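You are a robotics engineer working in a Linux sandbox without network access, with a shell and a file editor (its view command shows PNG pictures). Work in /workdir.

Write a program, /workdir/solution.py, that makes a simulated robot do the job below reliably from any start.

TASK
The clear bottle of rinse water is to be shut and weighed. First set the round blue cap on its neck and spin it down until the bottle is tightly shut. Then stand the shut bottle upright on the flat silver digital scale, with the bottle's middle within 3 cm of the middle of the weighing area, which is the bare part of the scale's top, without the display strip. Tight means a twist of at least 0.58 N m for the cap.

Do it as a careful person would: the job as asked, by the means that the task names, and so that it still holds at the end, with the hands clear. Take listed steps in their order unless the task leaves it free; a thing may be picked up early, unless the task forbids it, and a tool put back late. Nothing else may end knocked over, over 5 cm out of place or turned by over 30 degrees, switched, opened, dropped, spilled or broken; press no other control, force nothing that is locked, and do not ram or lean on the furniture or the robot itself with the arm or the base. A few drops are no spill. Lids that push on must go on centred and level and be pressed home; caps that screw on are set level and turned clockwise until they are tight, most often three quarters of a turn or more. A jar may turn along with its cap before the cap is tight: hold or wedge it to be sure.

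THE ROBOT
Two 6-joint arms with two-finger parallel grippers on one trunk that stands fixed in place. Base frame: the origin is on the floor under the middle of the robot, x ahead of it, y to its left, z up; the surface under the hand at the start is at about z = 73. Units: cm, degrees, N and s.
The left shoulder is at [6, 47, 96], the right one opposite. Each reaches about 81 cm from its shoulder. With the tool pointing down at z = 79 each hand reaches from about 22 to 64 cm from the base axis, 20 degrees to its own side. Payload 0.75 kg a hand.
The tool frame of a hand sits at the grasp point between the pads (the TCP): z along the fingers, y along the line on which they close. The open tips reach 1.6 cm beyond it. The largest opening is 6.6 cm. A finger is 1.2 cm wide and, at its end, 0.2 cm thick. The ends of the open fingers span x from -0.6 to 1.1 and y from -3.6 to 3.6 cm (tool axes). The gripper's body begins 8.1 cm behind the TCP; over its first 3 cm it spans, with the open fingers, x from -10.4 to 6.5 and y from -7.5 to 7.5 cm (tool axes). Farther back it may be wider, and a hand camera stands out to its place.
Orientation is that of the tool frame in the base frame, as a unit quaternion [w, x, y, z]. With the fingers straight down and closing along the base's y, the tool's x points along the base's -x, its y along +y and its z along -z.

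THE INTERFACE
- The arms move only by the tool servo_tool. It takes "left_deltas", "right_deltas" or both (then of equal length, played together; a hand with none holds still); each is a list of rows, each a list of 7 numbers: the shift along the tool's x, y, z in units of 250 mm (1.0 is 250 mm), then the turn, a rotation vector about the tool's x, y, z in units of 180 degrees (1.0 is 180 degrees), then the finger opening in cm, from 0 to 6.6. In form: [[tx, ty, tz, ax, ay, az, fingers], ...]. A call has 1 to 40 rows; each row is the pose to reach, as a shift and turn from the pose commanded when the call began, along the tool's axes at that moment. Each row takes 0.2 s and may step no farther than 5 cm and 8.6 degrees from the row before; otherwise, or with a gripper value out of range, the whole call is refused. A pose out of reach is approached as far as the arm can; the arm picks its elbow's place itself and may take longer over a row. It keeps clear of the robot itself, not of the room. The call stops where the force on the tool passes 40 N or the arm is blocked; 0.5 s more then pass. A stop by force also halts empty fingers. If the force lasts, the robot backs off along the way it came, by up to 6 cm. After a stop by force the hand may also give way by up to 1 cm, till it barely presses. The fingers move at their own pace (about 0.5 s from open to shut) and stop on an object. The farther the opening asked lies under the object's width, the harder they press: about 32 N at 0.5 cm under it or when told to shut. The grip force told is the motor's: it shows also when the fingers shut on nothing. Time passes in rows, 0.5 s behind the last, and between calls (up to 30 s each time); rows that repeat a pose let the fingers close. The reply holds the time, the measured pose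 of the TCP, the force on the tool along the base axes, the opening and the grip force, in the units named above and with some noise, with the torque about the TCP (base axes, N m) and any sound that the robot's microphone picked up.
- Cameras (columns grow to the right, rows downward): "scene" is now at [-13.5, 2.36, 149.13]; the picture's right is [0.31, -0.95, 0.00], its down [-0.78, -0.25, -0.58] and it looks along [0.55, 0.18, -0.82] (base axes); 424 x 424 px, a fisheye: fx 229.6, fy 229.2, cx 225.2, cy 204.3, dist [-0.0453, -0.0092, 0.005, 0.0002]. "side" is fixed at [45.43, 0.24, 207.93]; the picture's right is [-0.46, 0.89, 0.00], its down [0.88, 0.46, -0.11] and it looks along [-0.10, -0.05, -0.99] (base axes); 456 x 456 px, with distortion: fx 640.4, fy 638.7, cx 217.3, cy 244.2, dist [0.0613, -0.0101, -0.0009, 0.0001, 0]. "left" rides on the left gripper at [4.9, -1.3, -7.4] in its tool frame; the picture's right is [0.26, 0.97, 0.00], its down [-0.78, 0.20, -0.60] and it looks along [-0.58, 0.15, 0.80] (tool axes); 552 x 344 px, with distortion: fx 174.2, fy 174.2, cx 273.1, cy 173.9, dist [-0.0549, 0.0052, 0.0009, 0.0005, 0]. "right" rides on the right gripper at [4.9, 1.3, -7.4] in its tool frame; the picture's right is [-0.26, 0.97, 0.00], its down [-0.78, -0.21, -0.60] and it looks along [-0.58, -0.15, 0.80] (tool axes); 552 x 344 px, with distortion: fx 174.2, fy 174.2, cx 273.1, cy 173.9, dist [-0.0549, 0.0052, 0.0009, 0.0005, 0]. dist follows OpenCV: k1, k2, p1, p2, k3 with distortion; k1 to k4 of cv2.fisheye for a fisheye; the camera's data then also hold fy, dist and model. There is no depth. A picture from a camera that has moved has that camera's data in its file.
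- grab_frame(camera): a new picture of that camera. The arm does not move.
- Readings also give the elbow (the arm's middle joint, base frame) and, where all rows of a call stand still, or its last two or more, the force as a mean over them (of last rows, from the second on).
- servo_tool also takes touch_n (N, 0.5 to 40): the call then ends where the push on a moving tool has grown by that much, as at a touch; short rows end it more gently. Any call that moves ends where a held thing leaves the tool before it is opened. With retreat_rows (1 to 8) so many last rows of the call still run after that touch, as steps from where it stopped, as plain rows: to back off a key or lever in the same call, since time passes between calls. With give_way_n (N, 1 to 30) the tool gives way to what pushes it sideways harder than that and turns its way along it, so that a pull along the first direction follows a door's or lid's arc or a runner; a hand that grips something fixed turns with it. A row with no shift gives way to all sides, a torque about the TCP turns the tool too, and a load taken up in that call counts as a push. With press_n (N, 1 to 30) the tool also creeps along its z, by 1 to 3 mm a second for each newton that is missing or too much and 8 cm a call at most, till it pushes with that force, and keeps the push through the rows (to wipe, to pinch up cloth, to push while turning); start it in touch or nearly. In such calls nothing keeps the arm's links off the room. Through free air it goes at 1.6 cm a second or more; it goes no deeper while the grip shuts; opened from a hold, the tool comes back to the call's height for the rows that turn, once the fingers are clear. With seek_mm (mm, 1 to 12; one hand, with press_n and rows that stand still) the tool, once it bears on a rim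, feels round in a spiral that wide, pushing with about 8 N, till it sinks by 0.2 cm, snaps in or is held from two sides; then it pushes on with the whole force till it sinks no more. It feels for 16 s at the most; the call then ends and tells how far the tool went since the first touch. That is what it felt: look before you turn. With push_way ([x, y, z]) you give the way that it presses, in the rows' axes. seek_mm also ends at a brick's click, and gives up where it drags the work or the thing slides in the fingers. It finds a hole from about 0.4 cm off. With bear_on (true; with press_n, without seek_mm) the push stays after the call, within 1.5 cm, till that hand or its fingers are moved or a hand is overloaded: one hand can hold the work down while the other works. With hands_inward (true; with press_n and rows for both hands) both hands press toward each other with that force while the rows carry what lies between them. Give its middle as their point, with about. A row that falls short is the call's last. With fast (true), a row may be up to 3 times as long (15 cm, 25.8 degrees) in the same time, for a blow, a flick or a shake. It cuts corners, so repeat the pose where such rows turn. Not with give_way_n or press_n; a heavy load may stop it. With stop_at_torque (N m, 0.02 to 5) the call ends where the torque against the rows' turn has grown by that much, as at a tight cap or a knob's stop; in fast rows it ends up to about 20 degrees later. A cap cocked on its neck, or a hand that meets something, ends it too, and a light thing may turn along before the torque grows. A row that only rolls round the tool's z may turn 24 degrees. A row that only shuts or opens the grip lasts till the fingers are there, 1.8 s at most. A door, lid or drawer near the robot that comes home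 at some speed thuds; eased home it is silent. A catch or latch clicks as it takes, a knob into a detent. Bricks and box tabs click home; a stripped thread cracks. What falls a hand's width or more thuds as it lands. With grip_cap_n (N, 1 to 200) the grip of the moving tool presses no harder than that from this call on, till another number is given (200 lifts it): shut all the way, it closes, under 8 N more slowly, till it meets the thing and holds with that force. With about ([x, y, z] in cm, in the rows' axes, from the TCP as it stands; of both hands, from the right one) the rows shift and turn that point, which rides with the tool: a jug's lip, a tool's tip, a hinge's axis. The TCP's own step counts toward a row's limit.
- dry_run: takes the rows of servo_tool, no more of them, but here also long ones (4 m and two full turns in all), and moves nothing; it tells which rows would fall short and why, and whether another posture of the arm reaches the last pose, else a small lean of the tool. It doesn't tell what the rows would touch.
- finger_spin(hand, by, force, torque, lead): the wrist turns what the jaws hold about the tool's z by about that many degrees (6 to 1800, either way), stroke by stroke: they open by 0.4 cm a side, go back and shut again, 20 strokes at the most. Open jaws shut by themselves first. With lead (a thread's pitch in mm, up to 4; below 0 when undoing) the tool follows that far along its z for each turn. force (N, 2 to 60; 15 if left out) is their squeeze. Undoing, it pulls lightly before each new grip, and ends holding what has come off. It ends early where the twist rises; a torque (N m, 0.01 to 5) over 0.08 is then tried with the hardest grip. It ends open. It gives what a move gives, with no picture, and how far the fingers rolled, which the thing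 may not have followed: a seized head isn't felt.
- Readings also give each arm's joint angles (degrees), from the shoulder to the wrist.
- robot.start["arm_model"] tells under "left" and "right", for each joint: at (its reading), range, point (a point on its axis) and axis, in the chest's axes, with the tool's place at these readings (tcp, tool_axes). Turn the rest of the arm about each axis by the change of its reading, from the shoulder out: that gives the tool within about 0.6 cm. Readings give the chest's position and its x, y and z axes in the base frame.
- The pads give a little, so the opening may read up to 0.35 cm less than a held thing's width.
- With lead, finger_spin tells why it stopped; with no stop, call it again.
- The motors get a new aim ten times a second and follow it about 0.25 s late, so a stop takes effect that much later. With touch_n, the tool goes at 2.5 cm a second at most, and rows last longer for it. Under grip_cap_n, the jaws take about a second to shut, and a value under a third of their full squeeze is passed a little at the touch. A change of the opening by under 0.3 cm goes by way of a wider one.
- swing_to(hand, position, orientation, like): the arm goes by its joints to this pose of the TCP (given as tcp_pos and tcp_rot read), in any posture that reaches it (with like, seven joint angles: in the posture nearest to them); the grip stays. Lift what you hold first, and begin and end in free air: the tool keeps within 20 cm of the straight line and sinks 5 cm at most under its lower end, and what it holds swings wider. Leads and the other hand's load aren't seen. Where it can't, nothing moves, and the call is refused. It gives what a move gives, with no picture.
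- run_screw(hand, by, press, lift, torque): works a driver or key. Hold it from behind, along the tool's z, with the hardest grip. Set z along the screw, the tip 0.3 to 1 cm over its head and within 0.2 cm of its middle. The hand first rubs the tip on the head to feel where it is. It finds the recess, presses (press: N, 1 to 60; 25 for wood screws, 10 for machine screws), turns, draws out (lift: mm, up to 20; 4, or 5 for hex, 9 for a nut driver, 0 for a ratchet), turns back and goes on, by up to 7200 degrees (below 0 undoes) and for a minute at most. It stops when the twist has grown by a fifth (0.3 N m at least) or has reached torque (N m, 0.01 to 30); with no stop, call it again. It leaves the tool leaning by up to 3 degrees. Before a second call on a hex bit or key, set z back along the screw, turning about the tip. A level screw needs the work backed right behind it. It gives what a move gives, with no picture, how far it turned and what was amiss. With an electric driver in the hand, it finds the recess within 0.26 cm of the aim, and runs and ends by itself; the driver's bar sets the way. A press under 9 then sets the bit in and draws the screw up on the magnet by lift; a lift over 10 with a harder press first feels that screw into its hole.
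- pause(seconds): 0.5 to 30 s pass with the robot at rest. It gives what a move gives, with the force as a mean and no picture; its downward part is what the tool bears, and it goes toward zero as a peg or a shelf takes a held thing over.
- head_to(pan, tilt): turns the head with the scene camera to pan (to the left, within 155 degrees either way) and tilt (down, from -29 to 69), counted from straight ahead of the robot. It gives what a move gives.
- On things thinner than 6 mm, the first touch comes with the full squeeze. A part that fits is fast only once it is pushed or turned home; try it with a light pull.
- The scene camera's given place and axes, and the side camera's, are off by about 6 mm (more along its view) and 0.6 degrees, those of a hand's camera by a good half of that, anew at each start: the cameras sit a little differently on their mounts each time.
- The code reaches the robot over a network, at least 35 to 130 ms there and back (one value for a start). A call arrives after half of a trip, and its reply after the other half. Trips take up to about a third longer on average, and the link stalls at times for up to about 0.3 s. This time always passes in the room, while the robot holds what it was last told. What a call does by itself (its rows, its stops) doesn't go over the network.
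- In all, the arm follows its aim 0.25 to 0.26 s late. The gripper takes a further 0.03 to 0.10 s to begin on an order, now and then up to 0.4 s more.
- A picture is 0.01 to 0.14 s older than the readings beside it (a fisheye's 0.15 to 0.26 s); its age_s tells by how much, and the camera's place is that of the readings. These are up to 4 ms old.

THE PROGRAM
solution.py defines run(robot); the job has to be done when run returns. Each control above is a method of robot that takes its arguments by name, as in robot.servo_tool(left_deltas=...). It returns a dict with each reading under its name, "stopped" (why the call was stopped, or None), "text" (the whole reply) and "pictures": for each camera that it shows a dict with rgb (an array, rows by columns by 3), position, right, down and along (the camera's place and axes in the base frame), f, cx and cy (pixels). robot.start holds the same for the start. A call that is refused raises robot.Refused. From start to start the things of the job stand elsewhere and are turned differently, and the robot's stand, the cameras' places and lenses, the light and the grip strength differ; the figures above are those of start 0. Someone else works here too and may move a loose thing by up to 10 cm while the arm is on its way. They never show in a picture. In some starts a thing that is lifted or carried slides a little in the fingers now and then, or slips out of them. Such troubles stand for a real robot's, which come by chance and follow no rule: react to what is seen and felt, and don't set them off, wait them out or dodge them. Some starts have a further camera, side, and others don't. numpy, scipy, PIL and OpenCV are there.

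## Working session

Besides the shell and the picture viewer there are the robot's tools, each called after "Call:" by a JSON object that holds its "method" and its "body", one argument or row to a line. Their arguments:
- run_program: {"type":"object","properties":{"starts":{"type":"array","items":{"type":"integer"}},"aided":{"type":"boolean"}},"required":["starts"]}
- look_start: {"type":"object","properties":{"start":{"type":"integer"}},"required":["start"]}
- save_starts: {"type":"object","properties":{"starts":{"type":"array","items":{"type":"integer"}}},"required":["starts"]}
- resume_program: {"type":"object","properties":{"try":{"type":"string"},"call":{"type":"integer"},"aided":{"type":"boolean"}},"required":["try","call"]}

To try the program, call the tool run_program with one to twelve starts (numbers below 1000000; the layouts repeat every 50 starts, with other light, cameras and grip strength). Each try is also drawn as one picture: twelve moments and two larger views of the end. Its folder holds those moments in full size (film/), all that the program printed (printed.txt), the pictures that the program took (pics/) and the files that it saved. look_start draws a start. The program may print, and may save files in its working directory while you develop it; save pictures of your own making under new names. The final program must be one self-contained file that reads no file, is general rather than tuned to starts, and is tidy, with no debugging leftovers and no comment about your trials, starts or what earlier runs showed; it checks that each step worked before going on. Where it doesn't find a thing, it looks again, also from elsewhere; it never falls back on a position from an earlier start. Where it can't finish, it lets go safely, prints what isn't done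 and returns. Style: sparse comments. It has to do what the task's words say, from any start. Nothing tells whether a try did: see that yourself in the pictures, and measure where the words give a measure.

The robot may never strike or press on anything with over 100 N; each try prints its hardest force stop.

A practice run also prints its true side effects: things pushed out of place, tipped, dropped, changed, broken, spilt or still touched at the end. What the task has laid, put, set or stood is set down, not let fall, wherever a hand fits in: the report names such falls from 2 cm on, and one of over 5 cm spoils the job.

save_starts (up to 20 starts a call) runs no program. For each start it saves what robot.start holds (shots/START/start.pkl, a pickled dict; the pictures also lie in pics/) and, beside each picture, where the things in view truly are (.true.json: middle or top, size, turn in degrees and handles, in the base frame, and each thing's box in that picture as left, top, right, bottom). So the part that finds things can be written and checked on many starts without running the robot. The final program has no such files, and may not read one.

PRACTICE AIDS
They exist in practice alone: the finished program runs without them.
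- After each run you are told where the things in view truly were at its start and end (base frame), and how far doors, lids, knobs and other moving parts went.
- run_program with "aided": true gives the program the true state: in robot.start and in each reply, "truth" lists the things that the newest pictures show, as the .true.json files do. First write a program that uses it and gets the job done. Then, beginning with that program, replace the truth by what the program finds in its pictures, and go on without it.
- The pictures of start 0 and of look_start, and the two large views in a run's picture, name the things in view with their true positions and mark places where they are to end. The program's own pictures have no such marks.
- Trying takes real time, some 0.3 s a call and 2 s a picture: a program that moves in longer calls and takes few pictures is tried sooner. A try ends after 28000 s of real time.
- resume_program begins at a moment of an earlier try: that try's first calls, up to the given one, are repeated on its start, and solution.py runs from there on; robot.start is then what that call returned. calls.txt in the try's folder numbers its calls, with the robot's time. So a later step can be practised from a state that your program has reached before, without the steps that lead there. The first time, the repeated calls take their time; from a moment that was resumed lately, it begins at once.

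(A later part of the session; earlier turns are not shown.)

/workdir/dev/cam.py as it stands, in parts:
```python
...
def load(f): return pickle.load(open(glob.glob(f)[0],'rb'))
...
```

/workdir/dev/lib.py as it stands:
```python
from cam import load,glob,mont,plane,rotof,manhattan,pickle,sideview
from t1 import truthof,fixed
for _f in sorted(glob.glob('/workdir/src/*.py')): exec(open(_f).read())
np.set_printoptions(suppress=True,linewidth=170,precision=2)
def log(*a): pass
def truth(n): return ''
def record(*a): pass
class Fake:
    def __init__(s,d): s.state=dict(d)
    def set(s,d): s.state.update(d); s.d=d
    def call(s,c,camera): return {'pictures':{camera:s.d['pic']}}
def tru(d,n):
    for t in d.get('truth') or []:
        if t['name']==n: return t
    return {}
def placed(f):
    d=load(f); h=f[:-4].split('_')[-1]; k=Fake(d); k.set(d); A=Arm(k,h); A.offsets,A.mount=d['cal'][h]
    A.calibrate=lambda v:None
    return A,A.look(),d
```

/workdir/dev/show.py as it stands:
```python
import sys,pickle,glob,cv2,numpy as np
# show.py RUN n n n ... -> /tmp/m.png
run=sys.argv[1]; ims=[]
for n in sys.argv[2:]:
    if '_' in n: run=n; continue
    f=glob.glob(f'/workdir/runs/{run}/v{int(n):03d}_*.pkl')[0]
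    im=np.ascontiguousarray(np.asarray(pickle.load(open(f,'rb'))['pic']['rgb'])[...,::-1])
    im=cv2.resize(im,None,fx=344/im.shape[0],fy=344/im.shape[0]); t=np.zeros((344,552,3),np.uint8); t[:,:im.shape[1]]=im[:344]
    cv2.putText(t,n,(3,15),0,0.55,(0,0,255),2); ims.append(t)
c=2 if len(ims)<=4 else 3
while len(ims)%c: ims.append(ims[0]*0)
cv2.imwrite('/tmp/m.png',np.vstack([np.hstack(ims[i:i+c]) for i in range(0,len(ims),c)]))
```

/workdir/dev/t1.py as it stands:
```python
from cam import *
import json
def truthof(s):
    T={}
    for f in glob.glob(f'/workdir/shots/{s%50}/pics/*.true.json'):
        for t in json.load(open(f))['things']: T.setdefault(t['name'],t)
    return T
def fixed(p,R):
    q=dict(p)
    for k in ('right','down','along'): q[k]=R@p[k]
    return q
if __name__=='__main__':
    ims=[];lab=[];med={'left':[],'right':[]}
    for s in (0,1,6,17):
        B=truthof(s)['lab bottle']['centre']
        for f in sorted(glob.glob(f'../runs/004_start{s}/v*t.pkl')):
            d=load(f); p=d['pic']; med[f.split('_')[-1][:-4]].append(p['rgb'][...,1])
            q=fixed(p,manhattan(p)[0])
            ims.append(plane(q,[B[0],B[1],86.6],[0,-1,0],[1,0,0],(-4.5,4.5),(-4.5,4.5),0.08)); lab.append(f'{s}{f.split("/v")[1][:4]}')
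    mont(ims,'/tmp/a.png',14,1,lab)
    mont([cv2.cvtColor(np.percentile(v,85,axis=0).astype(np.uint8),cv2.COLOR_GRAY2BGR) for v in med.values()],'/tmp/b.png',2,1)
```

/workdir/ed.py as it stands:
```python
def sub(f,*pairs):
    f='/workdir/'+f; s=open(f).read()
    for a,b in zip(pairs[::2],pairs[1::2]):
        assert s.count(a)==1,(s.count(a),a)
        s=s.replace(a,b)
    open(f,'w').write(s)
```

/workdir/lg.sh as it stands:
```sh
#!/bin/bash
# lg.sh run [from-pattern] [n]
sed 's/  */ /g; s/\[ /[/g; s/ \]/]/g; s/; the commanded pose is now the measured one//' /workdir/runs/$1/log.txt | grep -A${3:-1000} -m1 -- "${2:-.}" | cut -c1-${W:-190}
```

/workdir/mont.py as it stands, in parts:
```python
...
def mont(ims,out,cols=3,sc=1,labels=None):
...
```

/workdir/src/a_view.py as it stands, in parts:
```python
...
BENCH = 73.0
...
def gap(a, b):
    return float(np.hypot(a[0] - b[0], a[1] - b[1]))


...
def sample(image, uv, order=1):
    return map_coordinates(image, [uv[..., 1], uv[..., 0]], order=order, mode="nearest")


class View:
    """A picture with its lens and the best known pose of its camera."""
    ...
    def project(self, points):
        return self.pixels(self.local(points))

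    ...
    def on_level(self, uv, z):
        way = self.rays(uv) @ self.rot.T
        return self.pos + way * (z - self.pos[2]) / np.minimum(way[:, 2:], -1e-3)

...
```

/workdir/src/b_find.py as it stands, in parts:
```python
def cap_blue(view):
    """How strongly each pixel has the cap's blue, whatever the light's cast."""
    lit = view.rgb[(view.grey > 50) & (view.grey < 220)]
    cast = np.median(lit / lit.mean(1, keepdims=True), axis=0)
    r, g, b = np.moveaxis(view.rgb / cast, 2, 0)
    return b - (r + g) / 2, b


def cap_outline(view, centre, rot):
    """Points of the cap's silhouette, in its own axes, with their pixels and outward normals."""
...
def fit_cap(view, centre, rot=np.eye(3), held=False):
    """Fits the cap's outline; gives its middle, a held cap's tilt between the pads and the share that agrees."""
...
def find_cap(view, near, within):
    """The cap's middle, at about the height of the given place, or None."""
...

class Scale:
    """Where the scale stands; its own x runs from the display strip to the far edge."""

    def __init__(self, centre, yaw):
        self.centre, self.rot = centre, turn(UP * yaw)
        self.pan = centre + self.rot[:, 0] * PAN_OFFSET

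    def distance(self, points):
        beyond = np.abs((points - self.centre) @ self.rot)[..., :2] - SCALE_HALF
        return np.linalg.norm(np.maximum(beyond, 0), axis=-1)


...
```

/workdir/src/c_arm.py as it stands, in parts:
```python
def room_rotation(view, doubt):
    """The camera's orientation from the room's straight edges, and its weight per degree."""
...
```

Call:
{"method": "run_program", "body": {
  "starts": [0,4,18,22,27,35],
  "aided": true
}}

```text
start 0: the program ran to its end; ended at 242 s after 146 calls; force stops 0; side effects: none; picture: runs/016_start0/film.png
truly, at the start (base frame, cm): lab bottle middle [45.5, -5.5, 79.8], turned -32.0 degrees; digital scale pan top [49.3, -24.2, 74.8], turned -90.0 degrees; cap middle [44.0, 13.0, 74.3], turned -90.0 degrees; digital scale tare button middle [38.9, -29.7, 74.9], slid to -0.0 (shut 0.0, open 0.2); digital scale middle [47.5, -24.2, 73.9], turned -90.0 degrees; glass tube middle [65.0, -14.0, 78.8], turned -90.0 degrees; hex key middle [64.0, 6.8, 73.2], turned -70.0 degrees; glass tube middle [65.0, -6.8, 78.8], turned -90.0 degrees; blue tube stand middle [65.0, -14.2, 75.5], turned -90.0 degrees; reject pot middle [66.5, -38.2, 77.3], turned -90.0 degrees; glass tube middle [80.5, -23.5, 95.5], turned -90.0 degrees; glass tube middle [80.5, -26.3, 95.5], turned -90.0 degrees; glass tube middle [80.5, -20.7, 95.5], turned -90.0 degrees; glass tube middle [80.5, -29.2, 95.5], turned -90.0 degrees; glass tube middle [80.5, -17.8, 95.5], turned -90.0 degrees; glass tube middle [80.5, -32.0, 95.5], turned -90.0 degrees
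truly, at the end (base frame, cm): lab bottle middle [49.7, -23.8, 81.6], turned -48.0 degrees; digital scale pan top [49.3, -24.2, 74.8], turned -90.0 degrees; cap middle [49.7, -23.8, 87.7], turned -115.0 degrees; digital scale tare button middle [38.9, -29.7, 74.9], slid to -0.0 (shut 0.0, open 0.2); digital scale middle [47.5, -24.2, 73.9], turned -90.0 degrees; reject pot middle [66.5, -38.2, 77.3], turned -90.0 degrees; pipette comb middle [65.0, 54.0, 81.5], turned -90.0 degrees; glass tube middle [65.0, -14.0, 78.8], turned -90.0 degrees; lint-free wipe middle [67.5, 28.7, 73.1], its own corners [[60.2, 36.6, 73.1], [59.8, 21.9, 73.2], [74.5, 21.1, 73.1], [74.9, 35.8, 73.1]], 100% lying open; blue tube stand middle [65.0, -14.2, 75.5], turned -90.0 degrees; glass tube middle [80.5, -32.0, 95.5], turned -90.0 degrees; glass tube middle [80.5, -29.2, 95.5], turned -90.0 degrees; glass tube middle [80.5, -26.3, 95.5], turned -90.0 degrees; glass tube middle [65.0, -6.8, 78.8], turned -90.0 degrees; glass tube middle [80.5, -23.5, 95.5], turned -90.0 degrees; swap button middle [65.0, -67.0, 79.8], slid to -0.0 (shut 0.0, open 0.4)
truly, parts that move: digital scale tare button slides from 0 (shut) to 2 (open) mm: -0 at the start, -0 to -0 on the way, -0 at the end; main switch turns from 0 (shut) to 90 (open) degrees: 90 at the start, 90 to 90 on the way, 90 at the end; middle left machine door turns from 0 (shut) to 100 (open) degrees: 0 at the start, 0 to 0 on the way, 0 at the end; far left machine door turns from 0 (shut) to 100 (open) degrees: 0 at the start, 0 to 0 on the way, 0 at the end; reset button slides from 0 (shut) to 4 (open) mm: -0 at the start, -0 to -0 on the way, -0 at the end; feed button slides from 0 (shut) to 4 (open) mm: -0 at the start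, -0 to -0 on the way, -0 at the end; swap button slides from 0 (shut) to 4 (open) mm: -0 at the start, -0 to -0 on the way, -0 at the end

start 4: the program ran to its end; ended at 237 s after 159 calls; force stops 0; side effects: none; picture: runs/016_start4/film.png
truly, at the start (base frame, cm): lab bottle middle [48.8, -1.8, 79.8], turned 125.0 degrees; digital scale pan top [49.3, -24.8, 74.8], turned -90.0 degrees; digital scale tare button middle [38.9, -30.3, 74.9], slid to -0.0 (shut 0.0, open 0.2); digital scale middle [47.5, -24.8, 73.9], turned -90.0 degrees; cap middle [44.0, 13.0, 74.3], turned -90.0 degrees; glass tube middle [65.0, -14.6, 78.8], turned -90.0 degrees; glass tube middle [65.0, -7.4, 78.8], turned -90.0 degrees; blue tube stand middle [65.0, -14.8, 75.5], turned -90.0 degrees; reject pot middle [66.5, -38.8, 77.3], turned -90.0 degrees; hex key middle [64.0, 6.2, 73.2], turned -70.0 degrees; glass tube middle [80.5, -17.8, 95.5], turned -90.0 degrees; glass tube middle [80.5, -20.7, 95.5], turned -90.0 degrees; glass tube middle [80.5, -15.0, 95.5], turned -90.0 degrees; glass tube middle [80.5, -23.5, 95.5], turned -90.0 degrees; glass tube middle [80.5, -26.4, 95.5], turned -90.0 degrees; glass tube middle [80.3, -6.8, 101.0], turned -90.0 degrees
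truly, at the end (base frame, cm): lab bottle middle [50.1, -24.2, 81.6], turned 105.0 degrees; digital scale pan top [49.3, -24.8, 74.8], turned -90.0 degrees; cap middle [50.1, -24.2, 87.7], turned -136.0 degrees; digital scale tare button middle [38.9, -30.3, 74.9], slid to -0.0 (shut 0.0, open 0.2); digital scale middle [47.5, -24.8, 73.9], turned -90.0 degrees; reject pot middle [66.5, -38.8, 77.3], turned -90.0 degrees; pipette comb middle [65.0, 54.0, 81.5], turned -90.0 degrees; glass tube middle [65.0, -14.6, 78.8], turned -90.0 degrees; lint-free wipe middle [67.5, 28.7, 73.1], its own corners [[60.2, 36.6, 73.1], [59.8, 21.8, 73.2], [74.5, 21.1, 73.1], [74.9, 35.8, 73.1]], 100% lying open; blue tube stand middle [65.0, -14.8, 75.5], turned -90.0 degrees; glass tube middle [80.5, -32.0, 95.5], turned -90.0 degrees; glass tube middle [65.0, -7.4, 78.8], turned -90.0 degrees; glass tube middle [80.5, -29.2, 95.5], turned -90.0 degrees; glass tube middle [80.5, -26.4, 95.5], turned -90.0 degrees; glass tube middle [80.5, -23.5, 95.5], turned -90.0 degrees; glass tube middle [80.5, -20.7, 95.5], turned -90.0 degrees
truly, parts that move: digital scale tare button slides from 0 (shut) to 2 (open) mm: -0 at the start, -0 to -0 on the way, -0 at the end; reset button slides from 0 (shut) to 4 (open) mm: -0 at the start, -0 to -0 on the way, -0 at the end; middle left machine door turns from 0 (shut) to 100 (open) degrees: 0 at the start, 0 to 0 on the way, 0 at the end; far left machine door turns from 0 (shut) to 100 (open) degrees: 0 at the start, 0 to 0 on the way, 0 at the end; main switch turns from 0 (shut) to 90 (open) degrees: 90 at the start, 90 to 90 on the way, 90 at the end; feed button slides from 0 (shut) to 4 (open) mm: -0 at the start, -0 to -0 on the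 way, -0 at the end

start 18: the program ran to its end; ended at 211 s after 141 calls; force stops 0; side effects: none; picture: runs/016_start18/film.png
truly, at the start (base frame, cm): lab bottle middle [40.9, 2.8, 79.8], turned 27.0 degrees; digital scale pan top [44.3, -30.0, 74.8], turned -90.0 degrees; cap middle [39.0, 13.0, 74.3], turned -90.0 degrees; digital scale tare button middle [33.9, -35.5, 74.9], slid to -0.0 (shut 0.0, open 0.2); digital scale middle [42.5, -30.0, 73.9], turned -90.0 degrees; glass tube middle [60.0, -19.8, 78.8], turned -90.0 degrees; glass tube middle [60.0, -12.6, 78.8], turned -90.0 degrees; glass tube middle [75.3, 10.2, 101.0], turned -90.0 degrees; hex key middle [59.0, 1.0, 73.2], turned -70.0 degrees; glass tube middle [75.3, 7.4, 101.0], turned -90.0 degrees; glass tube middle [75.3, 4.5, 101.0], turned -90.0 degrees; glass tube middle [75.3, 1.7, 101.0], turned -90.0 degrees; blue tube stand middle [60.0, -20.0, 75.5], turned -90.0 degrees; glass tube middle [75.3, -1.2, 101.0], turned -90.0 degrees
truly, at the end (base frame, cm): lab bottle middle [44.1, -29.3, 81.6], turned -1.0 degrees; digital scale pan top [44.3, -30.0, 74.8], turned -90.0 degrees; cap middle [44.1, -29.3, 87.7], turned 159.0 degrees; digital scale tare button middle [33.9, -35.5, 74.9], slid to -0.0 (shut 0.0, open 0.2); digital scale middle [42.5, -30.0, 73.9], turned -90.0 degrees; glass tube middle [60.0, -19.8, 78.8], turned -90.0 degrees; reject pot middle [61.5, -44.0, 77.3], turned -90.0 degrees; pipette comb middle [60.0, 54.0, 81.5], turned -90.0 degrees; blue tube stand middle [60.0, -20.0, 75.5], turned -90.0 degrees; lint-free wipe middle [62.5, 28.7, 73.1], its own corners [[55.2, 36.6, 73.1], [54.8, 21.8, 73.2], [69.5, 21.1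, 73.1], [69.9, 35.8, 73.1]], 100% lying open; glass tube middle [60.0, -12.6, 78.8], turned -90.0 degrees; glass tube middle [75.5, -32.0, 95.5], turned -90.0 degrees; glass tube middle [75.5, -29.2, 95.5], turned -90.0 degrees; glass tube middle [75.5, -26.4, 95.5], turned -90.0 degrees; glass tube middle [75.5, -23.5, 95.5], turned -90.0 degrees; main switch middle [68.2, -55.5, 80.4], turned to 90.0 degrees (shut 0.0, open 90.0)
truly, parts that move: digital scale tare button slides from 0 (shut) to 2 (open) mm: -0 at the start, -0 to -0 on the way, -0 at the end; main switch turns from 0 (shut) to 90 (open) degrees: 90 at the start, 90 to 90 on the way, 90 at the end; middle left machine door turns from 0 (shut) to 100 (open) degrees: 0 at the start, 0 to 0 on the way, 0 at the end; far left machine door turns from 0 (shut) to 100 (open) degrees: 0 at the start, 0 to 0 on the way, 0 at the end; plate carrier turns from 0 (shut) to 180 (open) degrees: 0 at the start, 0 to 0 on the way, 0 at the end; reset button slides from 0 (shut) to 4 (open) mm: -0 at the start, -0 to -0 on the way, -0 at the end; feed button slides from 0 (shut) to 4 (open) mm: -0 at the start, -0 to -0 on the way, -0 at the end

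start 22: the program ran to its end; ended at 296 s after 179 calls; force stops 5, the hardest at 40 N; side effects: none; picture: runs/016_start22/film.png
truly, at the start (base frame, cm): lab bottle middle [53.2, 7.3, 79.8], turned -13.0 degrees; digital scale pan top [56.1, -16.0, 74.8], turned -90.0 degrees; digital scale tare button middle [45.7, -21.5, 74.9], slid to -0.0 (shut 0.0, open 0.2); cap middle [44.0, 18.0, 74.3], turned -90.0 degrees; digital scale middle [54.3, -16.0, 73.9], turned -90.0 degrees; glass tube middle [71.8, -5.8, 78.8], turned -90.0 degrees; glass tube middle [71.8, 1.4, 78.8], turned -90.0 degrees
truly, at the end (base frame, cm): lab bottle middle [56.5, -16.0, 81.6], turned -31.0 degrees; digital scale pan top [56.1, -16.0, 74.8], turned -90.0 degrees; digital scale tare button middle [45.7, -21.5, 74.9], slid to -0.0 (shut 0.0, open 0.2); cap middle [56.5, -16.0, 87.7], turned -100.0 degrees; digital scale middle [54.3, -16.0, 73.9], turned -90.0 degrees; lint-free wipe middle [67.5, 33.7, 73.1], its own corners [[60.2, 41.6, 73.1], [59.8, 26.9, 73.2], [74.5, 26.1, 73.1], [74.9, 40.8, 73.1]], 100% lying open; pipette comb middle [65.0, 59.0, 81.5], turned -90.0 degrees; main switch middle [73.2, -50.5, 80.4], turned to 90.0 degrees (shut 0.0, open 90.0); reject pot middle [73.3, -30.0, 77.3], turned -90.0 degrees; glass tube middle [80.5, -27.0, 95.5], turned -90.0 degrees; glass tube middle [80.5, -24.2, 95.5], turned -90.0 degrees; glass tube middle [80.5, -21.3, 95.5], turned -90.0 degrees; lift switch middle [65.0, -69.0, 80.5], turned to 0.0 degrees (shut 0.0, open 60.0)
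truly, parts that move: digital scale tare button slides from 0 (shut) to 2 (open) mm: -0 at the start, -0 to -0 on the way, -0 at the end; feed button slides from 0 (shut) to 4 (open) mm: -0 at the start, -0 to -0 on the way, -0 at the end; swap button slides from 0 (shut) to 4 (open) mm: -0 at the start, -0 to -0 on the way, -0 at the end; main switch turns from 0 (shut) to 90 (open) degrees: 90 at the start, 90 to 90 on the way, 90 at the end; middle left machine door turns from 0 (shut) to 100 (open) degrees: 0 at the start, 0 to 0 on the way, 0 at the end; far left machine door turns from 0 (shut) to 100 (open) degrees: 0 at the start, 0 to 0 on the way, 0 at the end; reset button slides from 0 (shut) to 4 (open) mm: -0 at the start, -0 to -0 on the way, -0 at the end; lift switch turns from 0 (shut) to 60 (open) degrees: 0 at the start, 0 to 0 on the way, 0 at the end
the right arm stopped in row 6 (right hand): the force on the tool passed its limit at 40 N (the readings are from after the stop); the commanded pose is now the measured one

start 27: the program crashed; ended at 256 s after 162 calls; force stops 0; side effects: none; picture: runs/016_start27/film.png
truly, at the start (base frame, cm): lab bottle middle [51.9, -12.3, 79.8], turned -133.0 degrees; digital scale pan top [49.3, -32.3, 74.8], turned -90.0 degrees; cap middle [44.0, 8.0, 74.3], turned -90.0 degrees; digital scale tare button middle [38.9, -37.8, 74.9], slid to -0.0 (shut 0.0, open 0.2); digital scale middle [47.5, -32.3, 73.9], turned -90.0 degrees; hex key middle [64.0, -1.3, 73.2], turned -70.0 degrees; glass tube middle [65.0, -14.9, 78.8], turned -90.0 degrees
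truly, at the end (base frame, cm): lab bottle middle [49.3, -20.0, 79.8], turned -132.0 degrees; digital scale pan top [49.3, -32.3, 74.8], turned -90.0 degrees; digital scale tare button middle [38.9, -37.8, 74.9], slid to -0.0 (shut 0.0, open 0.2); cap middle [49.3, -20.0, 85.9], turned 122.0 degrees; digital scale middle [47.5, -32.3, 73.9], turned -90.0 degrees; pipette comb middle [65.0, 49.0, 81.5], turned -90.0 degrees; glass tube middle [65.0, -22.1, 78.8], turned -90.0 degrees; reject pot middle [66.5, -46.3, 77.3], turned -90.0 degrees; blue tube stand middle [65.0, -22.3, 75.5], turned -90.0 degrees; glass tube middle [65.0, -14.9, 78.8], turned -90.0 degrees; lint-free wipe middle [67.5, 23.7, 73.1], its own corners [[60.2, 31.6, 73.1], [59.8, 16.8, 73.2], [74.5, 16.1, 73.1], [74.9, 30.8, 73.1]], 100% lying open; glass tube middle [80.5, -37.0, 95.5], turned -90.0 degrees; glass tube middle [80.5, -34.2, 95.5], turned -90.0 degrees; glass tube middle [80.5, -31.4, 95.5], turned -90.0 degrees; glass tube middle [80.5, -28.5, 95.5], turned -90.0 degrees; glass tube middle [80.5, -25.7, 95.5], turned -90.0 degrees
truly, parts that move: digital scale tare button slides from 0 (shut) to 2 (open) mm: -0 at the start, -0 to -0 on the way, -0 at the end; middle left machine door turns from 0 (shut) to 100 (open) degrees: 0 at the start, 0 to 0 on the way, 0 at the end; far left machine door turns from 0 (shut) to 100 (open) degrees: 0 at the start, 0 to 0 on the way, 0 at the end
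the right arm stopped in row 10 (right hand): the held thing left the tool; the commanded pose is now the measured one
Traceback (most recent call last):
  File "solution.py", line 1082, in run
    elif not job.persist(job.weigh, 6):
             ~~~~~~~~~~~^^^^^^^^^^^^^^
  File "solution.py", line 1068, in persist
    step()
    ~~~~^^
  File "solution.py", line 1058, in weigh
    if self.off_centre() < allowed:
       ~~~~~~~~~~~~~~~^^
  File "solution.py", line 1052, in off_centre
    self.bottle = self.locate(self.right, self.stage, self.bottle if seen is None else seen)
                  ~~~~~~~~~~~^^^^^^^^^^^^^^^^^^^^^^^^^^^^^^^^^^^^^^^^^^^^^^^^^^^^^^^^^^^^^^^
  File "solution.py", line 760, in locate
    found = self.see_from_above(arm, thing, guess)
  File "solution.py", line 722, in see_from_above
    near = self.standing(thing, near)
  File "solution.py", line 700, in standing
    return at_height(point, self.floor(point) + thing.height)
                            ~~~~~~~~~~^^^^^^^
  File "solution.py", line 697, in floor
    return BENCH + SCALE_HEIGHT * (self.scale.distance(point) == 0)
                                   ~~~~~~~~~~~~~~~~~~~^^^^^^^
  File "solution.py", line 313, in distance
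    beyond = np.abs((points - self.centre) @ self.rot)[..., :2] - SCALE_HALF
                     ~~~~~~~^~~~~~~~~~~~~
ValueError: operands could not be broadcast together with shapes (2,) (3,)

start 35: the program ran to its end; ended at 248 s after 152 calls; force stops 1, the hardest at 40 N; side effects: none; picture: runs/016_start35/film.png
truly, at the start (base frame, cm): lab bottle middle [48.3, 12.2, 79.8], turned 130.0 degrees; digital scale pan top [44.3, -21.2, 74.8], turned -90.0 degrees; cap middle [39.0, 18.0, 74.3], turned -90.0 degrees; digital scale middle [42.5, -21.2, 73.9], turned -90.0 degrees; digital scale tare button middle [33.9, -26.7, 74.9], slid to -0.0 (shut 0.0, open 0.2); glass tube middle [60.0, -3.8, 78.8], turned -90.0 degrees; glass tube middle [60.0, -11.0, 78.8], turned -90.0 degrees; blue tube stand middle [60.0, -11.2, 75.5], turned -90.0 degrees; hex key middle [59.0, 9.8, 73.2], turned -70.0 degrees; glass tube middle [75.3, 15.2, 101.0], turned -90.0 degrees; glass tube middle [75.3, 12.4, 101.0], turned -90.0 degrees; glass tube middle [75.3, 9.5, 101.0], turned -90.0 degrees; lint-free wipe middle [62.5, 33.7, 73.1], its own corners [[55.2, 41.6, 73.1], [54.8, 26.9, 73.2], [69.5, 26.1, 73.1], [69.9, 40.8, 73.1]], 100% lying open; glass tube middle [75.3, 6.7, 101.0], turned -90.0 degrees; glass tube middle [75.5, -10.0, 95.5], turned -90.0 degrees; glass tube middle [75.3, -1.8, 101.0], turned -90.0 degrees
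truly, at the end (base frame, cm): lab bottle middle [44.1, -20.3, 81.6], turned 111.0 degrees; digital scale pan top [44.3, -21.2, 74.8], turned -90.0 degrees; cap middle [44.1, -20.3, 87.7], turned -159.0 degrees; digital scale tare button middle [33.9, -26.7, 74.9], slid to -0.0 (shut 0.0, open 0.2); digital scale middle [42.5, -21.2, 73.9], turned -90.0 degrees; reject pot middle [61.5, -35.2, 77.3], turned -90.0 degrees; lint-free wipe middle [62.5, 33.7, 73.1], its own corners [[55.2, 41.6, 73.1], [54.8, 26.9, 73.2], [69.5, 26.1, 73.1], [69.9, 40.8, 73.1]], 100% lying open; pipette comb middle [60.0, 59.0, 81.5], turned -90.0 degrees; glass tube middle [60.0, -11.0, 78.8], turned -90.0 degrees; swap button middle [60.0, -62.0, 79.8], slid to -0.0 (shut 0.0, open 0.4); glass tube middle [75.5, -27.0, 95.5], turned -90.0 degrees; glass tube middle [75.5, -24.2, 95.5], turned -90.0 degrees; blue tube stand middle [60.0, -11.2, 75.5], turned -90.0 degrees; glass tube middle [75.5, -21.3, 95.5], turned -90.0 degrees; glass tube middle [75.5, -18.5, 95.5], turned -90.0 degrees; glass tube middle [78.6, -27.0, 95.5], turned -90.0 degrees
truly, parts that move: digital scale tare button slides from 0 (shut) to 2 (open) mm: -0 at the start, -0 to -0 on the way, -0 at the end; main switch turns from 0 (shut) to 90 (open) degrees: 90 at the start, 90 to 90 on the way, 90 at the end; middle left machine door turns from 0 (shut) to 100 (open) degrees: 0 at the start, 0 to 0 on the way, 0 at the end; far left machine door turns from 0 (shut) to 100 (open) degrees: 0 at the start, 0 to 0 on the way, 0 at the end; reset button slides from 0 (shut) to 4 (open) mm: -0 at the start, -0 to -0 on the way, -0 at the end; feed button slides from 0 (shut) to 4 (open) mm: -0 at the start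, -0 to -0 on the way, -0 at the end; swap button slides from 0 (shut) to 4 (open) mm: -0 at the start, -0 to -0 on the way, -0 at the end
```

```bash
cd /workdir && python3 rep.py 016
```

```text
== 016_start0 hold 6.55 31.0; on 86.49] 3.06; 411.6 [0. 0.59 0.64 0.8 0.92 1.] rw 6.55 off centre [0.08 0.55 12.9] [0.56 0.27 12.9]
== 016_start4 hold 6.57 31.9; on 86.5] 0.5; 429.1 [0. 0.68 0.72 0.91 1.03] rw 6.53; MISS shut #125; MISS shut #129 off centre [0.25 0.17 12.9] [0.83 0.51 12.9]
== 016_start18 hold 6.58 32.1; on 86.56] 3.16; 413.1 [0. 0.53 0.58 0.7 0.77 0.87 0.92 1.02] rw 6.53 off centre [-0.09 -0.06 12.9] [0.06 0.58 12.9]
== 016_start22 FSTOP#31; FSTOP#32; FSTOP#34; 
   !!  #34 t54.5 r [43.41 10.08 86.17] j6 0.9 F  the right arm stopped in row 6 (right hand): the force on the tool passed its limit at 40 N (the readi ['T[44.0, 30.1, 77.0] y-77.0 t1 T[44.5, 9.7, 79.8] y-6.0 t0']
   ; hold 6.55 29.3; on 86.44] 1.56; 414.2 [0. 0.53 0.64 0.74 0.9 1.03] rw 6.53; FSTOP#160; FSTOP#162 off centre [0.21 0.22 12.9] False
== 016_start27 hold 6.55 31.1; tilt 8.28; on 86.4] 3.66; 541.0 [0. 0.54 0.64 0.8 0.82 0.97 1.03] rw 6.55; SWING#142; SWING#145; SLIP#147; 
   !!  #147 t239.2 r [47.88 -23.82 90.27] j6 15. the right arm stopped in row 10 (right hand): the held thing left the tool; the commanded pose is now  ['T[49.3, -20.0, 85.9] y122.0 t0 T[49.3, -20.0, 79.8] y-132.0 t0']
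   ; MISS shut #156 off centre [-8.62 40.66 11.1] [-8.8 40.16 11.1]
== 016_start35 FSTOP#35; hold 6.55 26.6; on 86.55] 3.07; 429.2 [0. 0.57 0.7 0.59 0.87 0.94 1.03] rw 6.55 off centre [0.44 0.07 12.9] [0.22 0.74 12.9]
```

```bash
cd /workdir && W=330 ./lg.sh 016_start27 "#140" 16; W=150 ./lg.sh 016_start22 "#28" 12; W=150 ./lg.sh 016_start22 "#158" 8;  W=150 ./lg.sh 016_start35 "#33" 8; python3 dev/show.py 016_start4 125 129 016_start27 156 016_start22 $(ls runs/016_start22/*scene.pkl | tail -1 | xargs basename | cut -c2-4)
```

```text
 #140 t224.9 r [39.98 7.64 86.81] j6 2.2 F [13.9, 22.5, -11.9] Mz 0.01 w 4.5 33.1 | 6.58 -0.02 -0.2 
move right [39.94 7.71 87.37] err [0.04 -0.07 -0.56] [-0.22 0.06 -0.18] slack 9.97
 #141 t229.3 r [44.74 -11.22 88.73] j6 -12.6 F [11.2, 10.5, -7.0] Mz -0.04 w 4.45 33.1 | 6.58 0.03 -1.6 right hand out of reach, approached as far as the arm can: row 16 (row 16: the arm can't take that pose from this posture; short by 0.5 cm and 0.0 degrees)
 #142 t231.1 swing_to r {'hand': 'right', 'position': [44.98809596019118, -15.360870779360273, 90.14117441505326], 'like': [38.84992098850662, 14.168325020955361, 0.0, 118.6788478492707, -3.1148700005801038, -1.9819057982923252, 3.586437958635015], 'orientation': [0.39012919667953894, -0.30034310801854924, 0.8583628180607242, 0.
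excess [-0.5 0. 0.46 -3.45 0. 2.98]
 #143 t232.3 r [45.26 -15.71 88.78] j6 15.6 F [-3.3, 3.9, 12.8] Mz -0.07 w 4.45 32.8 | 6.58 0.05 -1.0 
move right [44.89 -16.02 87.37] err [0.37 0.31 1.41] [1.17 -1.74 -0.13] slack 24.5
excess [-0.14 1.25 0.31 0.88 0.49 -0.96]
 #144 t233.6 r [45.23 -16.05 88.86] j6 27.6 F [5.8, 6.1, 1.1] Mz 0.2 w 4.45 33.3 | 6.58 0.01 -0.9 right hand out of reach, approached as far as the arm can: row 2 (row 2: the arm can't take that pose from this posture; short by 0.6 cm and 0.0 degrees)
 #145 t235.9 swing_to r {'hand': 'right', 'position': [45.344409738987174, -15.169952422519838, 92.51062149232534], 'like': [38.850167344699386, 11.735930112121796, 0.0, 116.8548206999551, 1.710492578290971, 1.749106084241548, -1.233962929097341], 'orientation': [0.39490058321972604, -0.2989321371182816, 0.856689115856011, 0.144
excess [-0.08 -0.34 0. 4.73 0. -4.96]
 #146 t236.7 r [45.07 -16.17 89.13] j6 17.5 F [3.7, 0.0, -13.9] Mz 0.02 w 4.45 33.5 | 6.58 0.0 0.4 
move right [44.89 -16.02 89.17] err [0.18 -0.15 -0.04] [-0.71 -0.5 -0.6] slack 24.18
excess [-0.21 -0.2 0. 2.74 -0.09 -2.68]
 #147 t239.2 r [47.88 -23.82 90.27] j6 15.9 F [-9.4, -8.0, 0.0] Mz 0.0 w 0.0 26.2 | 6.58 -0.02 2.7 stopped in row 10 (right hand): the held thing left the tool
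TROUBLE the right arm stopped in row 10 (right hand): the held thing left the tool
#148 pic left T[49.3, -20.0, 85.9] y122.0 t0 T[49.3, -20.0, 79.8] y-132.0 t0
 #28 t41.5 r [52.09 7.63 86.16] j6 -0.4 F [-6.6, -8.2, 5.1] Mz -0.06 w 3.73 31.0 | 4.59 0.0 -7.7 
 #29 t43.5 r [51.95 7.49 86.23] j6 -0.3 F [-8.8, -9.7, -10.7] Mz 0.03 w 3.73 31.2 | 4.59 -0.05 -7.5 
 #30 t44.4 r [52.06 7.57 86.5] j6 0.2 F [-0.2, -1.1, -12.3] Mz 0.02 w 3.73 30.7 | 4.59 -0.03 -6.1 
move right [52.09 7.63 87.36] err [-0.03 -0.06 -0.87] [-0.44 0.71 -0.29] slack 4.29
 #31 t45.5 r [51.45 7.66 86.19] j6 0.1 F [-20.3, -25.5, -1.4] Mz 0.05 w 3.73 31.0 | 4.59 0.0 -0.1 stopped in row 3 (right hand): the force on the tool
 #32 t49.4 r [43.93 10.11 86.11] j6 0.4 F [-1.8, -3.1, -1.2] Mz 0.05 w 3.73 31.4 | 4.59 -0.02 -0.6 stopped in row 15 (right hand): the force on the to
 #33 t52.5 r [43.45 10.04 86.15] j6 -1.7 F [17.3, 24.6, -13.6] Mz -0.03 w 3.73 30.6 | 4.59 0.03 -0.8 stops so far: 2, the hardest at 40 N
excess [0.18 -1.05 0.27 -1.03 -0.14 1.33]
 #34 t54.5 r [43.41 10.08 86.17] j6 0.9 F [3.3, 3.3, -1.7] Mz 0.03 w 3.73 30.5 | 4.59 -0.03 -0.1 stopped in row 6 (right hand): the force on the tool 
TROUBLE the right arm stopped in row 6 (right hand): the force on the tool passed its limit at 40 N (the readings are from after the stop)
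#35 pic left T[44.0, 30.1, 77.0] y-77.0 t1 T[44.6, 9.7, 79.8] y-6.0 t0
#36 pic right T[44.0, 30.1, 77.0] y-77.0 t1 T[44.6, 9.7, 79.8] y-6.0 t0
#37 pic scene T[44.0, 30.1, 77.0] y-77.0 t1 T[44.5, 9.7, 79.8] y-6.0 t0
 #158 t262.1 r [44.02 10.2 86.3] j6 0.2 F [-7.3, -10.4, 0.5] Mz 0.02 w 4.51 30.9 | 6.59 0.04 -0.8 stops so far: 3, the hardest at 40 N
 #159 t263.6 r [43.91 10.08 86.43] j6 -0.9 F [-3.7, -4.1, -13.3] Mz 0.09 w 4.51 31.1 | 6.59 0.06 -0.3 stops so far: 3, the hardest at 40 N
 #160 t264.9 r [43.99 10.14 86.45] j6 -0.6 F [3.1, 3.8, -2.1] Mz 0.0 w 4.51 31.2 | 6.59 -0.02 1.8 stopped in row 1 (right hand): the force on the tool
 #161 t266.9 r [43.88 10.03 86.38] j6 1.0 F [11.5, 19.1, -13.8] Mz 0.04 w 4.5 31.4 | 6.59 -0.01 1.3 stops so far: 4, the hardest at 40 N
move right [44.02 10.2 87.5] err [-0.14 -0.17 -1.12] [-0.96 0.71 -0.26] slack 7.06
 #162 t269.7 r [48.07 0.62 86.38] j6 -5.7 F [-8.1, -7.5, 0.1] Mz 0.0 w 4.5 30.6 | 6.59 -0.01 1.7 stopped in row 10 (right hand): the force on the tool
 #163 t271.7 r [48.25 0.44 86.65] j6 0.6 F [9.5, 12.5, -15.7] Mz 0.06 w 4.5 30.9 | 6.59 -0.04 1.6 stops so far: 5, the hardest at 40 N
 #164 t272.9 r [48.47 0.34 87.61] j6 4.8 F [16.1, 21.1, -11.9] Mz 0.03 w 4.5 31.0 | 6.59 0.01 0.5 stops so far: 5, the hardest at 40 N
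move right [48.34 0.41 87.5] err [0.13 -0.07 0.11] [-0.1 -0.06 -0.49] slack 12.16
 #33 t48.8 r [48.35 11.92 86.21] j6 0.1 F [11.4, 12.6, -8.1] Mz -0.04 w 3.65 23.2 | 4.44 0.0 -7.4 
 #34 t49.6 r [48.3 11.89 86.23] j6 0.2 F [9.6, 13.2, -15.9] Mz -0.03 w 3.65 24.0 | 4.44 0.01 -5.8 
move right [48.52 11.96 87.33] err [-0.22 -0.07 -1.11] [-0.83 0.72 0.03] slack 3.01
excess [-0.11 -1.04 0. -0. -0.24 0.]
 #35 t50.6 r [48.12 11.62 86.25] j6 0.3 F [-20.2, -26.8, -1.6] Mz -0.02 w 3.65 23.8 | 4.44 0.03 0.7 stopped in row 2 (right hand): the force on the to
 #36 t55.6 r [35.82 3.98 87.] j6 4.5 F [10.7, 17.7, -11.7] Mz -0.1 w 3.62 23.3 | 4.44 0.06 0.9 stops so far: 1, the hardest at 40 N
move right [35.75 3.81 87.33] err [0.06 0.17 -0.34] [0.1 0.06 -0.08] slack 16.78
#37 pic scene T[35.5, 30.1, 77.0] y-75.0 t1 T[35.9, 4.3, 80.6] y135.0 t1
scale [43.81 -20.82 74.8] 0.69 T[44.3, -21.2, 74.8] y-90.0 tNone
```

View /tmp/m.png

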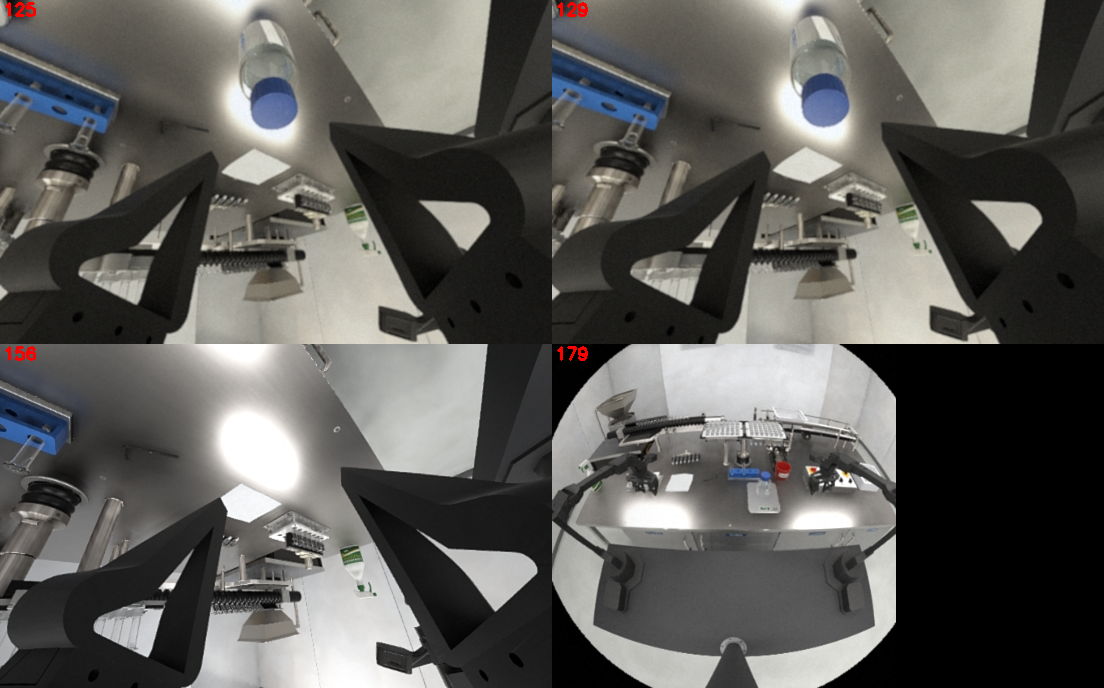

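```bash
cd /workdir/dev && cat > t13.py <<'EOF'
from lib import *
for n in (125,129):
    A,v,d=placed(f'/workdir/runs/016_start4/v{n}_right.pkl'); near=np.array(tru(d,'cap')['centre'])
    blue, level = cap_blue(v)
    mask = (gaussian_filter(blue, 0.7) > np.maximum(14, 0.27 * level)).astype(np.uint8)
    _, _, stats, middles = cv2.connectedComponentsWithStats(mask)
    for area, uv in zip(stats[1:, cv2.CC_STAT_AREA], middles[1:]):
        g=v.on_level(uv,near[2])[0]
        if area>30 and gap(g,near)<13: print(n,area,g,near,area/cv2.contourArea(cap_outline(v,g,np.eye(3))[1].astype(np.float32)),fit_cap(v,g))
im=np.dstack([np.clip(blue*3+60,0,255)]*3).astype(np.uint8)[50:150,225:325]
ims=[cv2.resize(im,None,fx=3,fy=3),cv2.resize(v.rgb[50:150,225:325,::-1].astype(np.uint8),None,fx=3,fy=3)]
for f in sorted(glob.glob('/workdir/runs/01[356]*/v00[4-9]_scene.pkl')):
    d=load(f); v=View(d['pic']); v.rot=room_rotation(v,1)[0]
    xs=np.arange(14,46,0.25); g=np.stack(np.meshgrid(xs,np.arange(-30,40,0.5),[BENCH],indexing='ij'),-1)[:,:,0]
    fl=np.log(sample(v.grey,v.project(g))+10)
    e=np.median(np.abs(gaussian_filter(fl,(1,4),order=(1,0))),1)
    pk=[(float(xs[i]),round(float(e[i]),3)) for i in range(1,len(e)-1) if e[i]>0.015 and e[i]>=max(e[i-1],e[i+1])]
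    print(f[14:25],tru(d,'cap').get('centre'),pk[::-1][:6])
mont(ims,'/tmp/m.png',2)
EOF
python3 t13.py
```

```text
125 1891 [40.46  8.02 85.9 ] [41.2  8.3 85.9] 0.9410157045767719 (array([39.88,  6.91, 88.3 ]), np.float64(0.0), np.float64(0.4864864864864865))
129 1966 [40.45  8.01 85.9 ] [41.2  8.3 85.9] 0.951828937092808 (array([39.74,  6.67, 88.72]), np.float64(0.0), np.float64(0.4864864864864865))
013_start0/ [44.0, 13.0, 74.3] [(33.5, 0.114), (32.0, 0.027), (22.25, 0.049)]
013_start1/ [39.0, 13.0, 74.3] [(29.25, 0.141), (28.0, 0.031), (23.0, 0.044)]
013_start2/ [34.0, 13.0, 74.3] [(24.0, 0.121), (23.0, 0.07)]
013_start3/ [44.0, 8.0, 74.3] [(33.75, 0.118), (32.25, 0.03), (22.25, 0.058)]
015_start0/ [44.0, 13.0, 74.3] [(33.25, 0.104), (22.25, 0.048)]
015_start0/ [44.0, 13.0, 74.3] [(33.5, 0.104), (22.5, 0.044)]
015_start1/ [39.0, 13.0, 74.3] [(29.0, 0.125), (22.75, 0.045)]
015_start1/ [39.0, 13.0, 74.3] [(28.75, 0.133), (22.5, 0.05)]
015_start3/ [44.0, 8.0, 74.3] [(33.75, 0.137), (32.5, 0.034), (22.5, 0.067)]
015_start3/ [44.0, 8.0, 74.3] [(33.75, 0.14), (32.5, 0.032), (22.5, 0.068)]
015_start33 [34.0, 13.0, 74.3] [(24.0, 0.158), (23.0, 0.071)]
015_start33 [34.0, 13.0, 74.3] [(24.0, 0.175), (23.0, 0.074)]
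016_start0/ [44.0, 13.0, 74.3] [(33.0, 0.114), (32.0, 0.029), (22.0, 0.053)]
016_start0/ [44.0, 13.0, 74.3] [(33.5, 0.107), (32.25, 0.029), (22.25, 0.052)]
016_start18 [39.0, 13.0, 74.3] [(29.5, 0.12), (28.0, 0.035), (23.0, 0.077)]
016_start18 [39.0, 13.0, 74.3] [(29.5, 0.124), (28.25, 0.038), (23.25, 0.073)]
016_start22 [44.0, 18.0, 74.3] [(33.75, 0.074), (32.75, 0.029), (22.5, 0.055)]
016_start22 [44.0, 18.0, 74.3] [(33.5, 0.072), (22.25, 0.058)]
016_start27 [44.0, 8.0, 74.3] [(33.0, 0.143), (31.75, 0.04), (21.75, 0.059)]
016_start27 [44.0, 8.0, 74.3] [(33.0, 0.141), (31.75, 0.038), (21.75, 0.06)]
016_start35 [39.0, 18.0, 74.3] [(28.5, 0.137), (27.5, 0.032), (25.75, 0.015), (22.25, 0.076)]
016_start35 [39.0, 18.0, 74.3] [(28.5, 0.147), (27.5, 0.032), (22.25, 0.074)]
016_start4/ [44.0, 13.0, 74.3] [(33.5, 0.09), (32.25, 0.047), (22.25, 0.086)]
016_start4/ [44.0, 13.0, 74.3] [(33.5, 0.092), (32.5, 0.041), (22.5, 0.068)]
```

View /tmp/m.png

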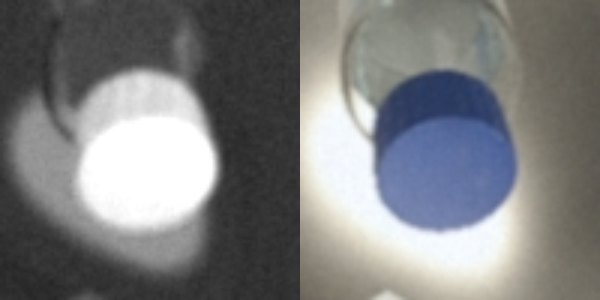

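```bash
cd /workdir && cat > dev/t14.py <<'EOF'
from lib import *
import sys
from multiprocessing import Pool
def one(f):
    if f.endswith('scene.pkl'): return
    d=load(f); c=tru(d,'cap'); h=f[:-4].split('_')[-1]
    if not c or c.get('tilt',0)>3 or d[h+'_opening']<6.5: return
    near=np.array(c['centre']); p=np.array(d[h+'_tcp_pos'])
    if not 4<np.linalg.norm(p-near)<24 or p[2]-near[2]<3 or int(f.split('/v')[-1][:3])<5: return
    A,v,d=placed(f); r=find_cap(v,near,13)
    return f[14:],None if r is None else r-near, None if r is None else fit_cap(v,r)[2]
R=[r for r in Pool(8).map(one,sorted(glob.glob(f'/workdir/runs/{sys.argv[1]}*/v*.pkl'))) if r]
for f,e,s in R:
    if e is None or np.abs(e).max()>0.9 or s<0.8: print(f,e,s)
E=np.array([r[1] for r in R if r[1] is not None]); print(len(R),len(E),E.mean(0),E.std(0),np.mean([r[2] for r in R if r[2]]))
EOF
cd dev; python3 t14.py '01[2356]'; cd ..; python3 - <<'EOF'
from ed import sub
sub('src/b_find.py','np.moveaxis(view.rgb / cast, 2, 0)','np.moveaxis(np.minimum(view.rgb / cast, 245 / cast.max()), 2, 0)',
'class Scale:','''def bench_edge(view):
    """How far ahead the bench begins: the farthest line that runs across the whole view."""
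    ahead = np.arange(14, 46, 0.25)
    grid = np.stack(np.meshgrid(ahead, np.arange(-30, 40, 0.5), [BENCH], indexing="ij"), -1)[:, :, 0]
    flat = np.log(sample(view.grey, view.project(grid)) + 10)
    strength = np.median(np.abs(gaussian_filter(flat, (1, 4), order=(1, 0))), 1)
    return ahead[strength >= 0.4 * strength.max()][-1]


class Scale:''')
EOF
cd dev; python3 t14.py '01[2356]'
```

```text
012_start2/v011_left.pkl [ 0.18  0.39 -1.27] 0.9459459459459459
012_start3/v011_left.pkl [ 0.94 -0.14 -1.07] 0.8108108108108109
012_start3/v013_left.pkl [0.44 0.12 1.13] 1.0
013_start2/v011_left.pkl [ 0.29  0.32 -1.56] 0.8783783783783784
013_start2/v141_right.pkl [ 1.31  0.02 -0.01] 0.972972972972973
013_start2/v143_right.pkl [ 1.28 -0.05 -0.02] 0.972972972972973
013_start2/v160_right.pkl [ 0.97 -0.03  0.01] 0.8783783783783784
013_start3/v011_left.pkl [ 0.9  -0.1  -1.05] 0.8243243243243243
013_start3/v013_left.pkl [0.41 0.12 1.15] 1.0
015_start0/v013_left.pkl [ 0.37 -0.07 -0.99] 0.9864864864864865
015_start3/v013_left.pkl [ 1.18 -0.18 -1.43] 0.8108108108108109
015_start3/v015_left.pkl [0.38 0.09 1.1 ] 1.0
015_start3/v125_right.pkl [-0.54 -0.25  0.07] 0.6933333333333334
015_start3/v148_right.pkl [-0.37 -0.18  0.15] 0.7432432432432432
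015_start33/v013_left.pkl [ 0.26 -0.6  -1.61] 1.0
015_start33/v029_left.pkl [ 0.36 -0.41 -1.11] 0.972972972972973
015_start33/v122_right.pkl [ 0.93 -0.07  0.14] 1.0
015_start33/v124_right.pkl [ 0.9  -0.15  0.06] 1.0
015_start33/v145_right.pkl [ 0.91 -0.11  0.13] 0.9324324324324325
016_start0/v013_left.pkl [ 0.27 -0.07 -0.92] 1.0
016_start22/v151_right.pkl [-0.98  0.46  0.05] 1.0
016_start22/v153_right.pkl [-1.04  0.34  0.06] 0.7702702702702703
016_start22/v177_right.pkl [-1.01  0.56  0.29] 1.0
016_start27/v013_left.pkl [ 0.76 -0.15 -1.28] 0.9594594594594594
016_start35/v013_left.pkl [ 0.48 -0.03 -1.25] 0.9864864864864865
016_start35/v015_left.pkl [ 0.51 -0.07  0.94] 1.0
016_start4/v013_left.pkl [ 0.68  0.1  -1.26] 0.9594594594594594
016_start4/v015_left.pkl [0.14 0.06 1.04] 0.9594594594594594
016_start4/v125_right.pkl None None
016_start4/v129_right.pkl None None
016_start4/v134_right.pkl [-0.61 -0.15 -0.04] 0.6081081081081081
79 77 [ 0.1  -0.07 -0.05] [0.53 0.24 0.63] 0.9584602784602783
012_start3/v011_left.pkl [ 0.89 -0.13 -0.92] 0.7866666666666666
012_start3/v013_left.pkl [0.44 0.12 1.13] 1.0
013_start2/v141_right.pkl [ 1.31  0.03 -0.03] 0.972972972972973
013_start2/v143_right.pkl [ 1.29 -0.05 -0.02] 0.972972972972973
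013_start2/v160_right.pkl [ 0.92 -0.03  0.11] 0.918918918918919
013_start3/v011_left.pkl [ 0.86 -0.1  -0.95] 0.7972972972972973
013_start3/v013_left.pkl [0.41 0.12 1.15] 1.0
015_start3/v013_left.pkl [ 1.1  -0.19 -1.19] 0.8108108108108109
015_start3/v015_left.pkl [0.38 0.09 1.1 ] 1.0
015_start33/v013_left.pkl [ 0.21 -0.58 -1.35] 0.9324324324324325
015_start33/v029_left.pkl [ 0.37 -0.41 -1.12] 0.9594594594594594
015_start33/v122_right.pkl [ 0.93 -0.08  0.15] 1.0
015_start33/v145_right.pkl [ 0.91 -0.11  0.13] 1.0
016_start22/v151_right.pkl [-0.98  0.46  0.05] 1.0
016_start22/v153_right.pkl [-1.05  0.34  0.06] 0.7702702702702703
016_start22/v177_right.pkl [-1.01  0.56  0.29] 1.0
016_start27/v013_left.pkl [ 0.75 -0.15 -1.25] 0.9459459459459459
016_start35/v015_left.pkl [ 0.51 -0.07  0.94] 1.0
016_start4/v015_left.pkl [0.14 0.06 1.05] 1.0
79 79 [ 0.05 -0.07  0.05] [0.53 0.25 0.52] 0.9742068650929409
```

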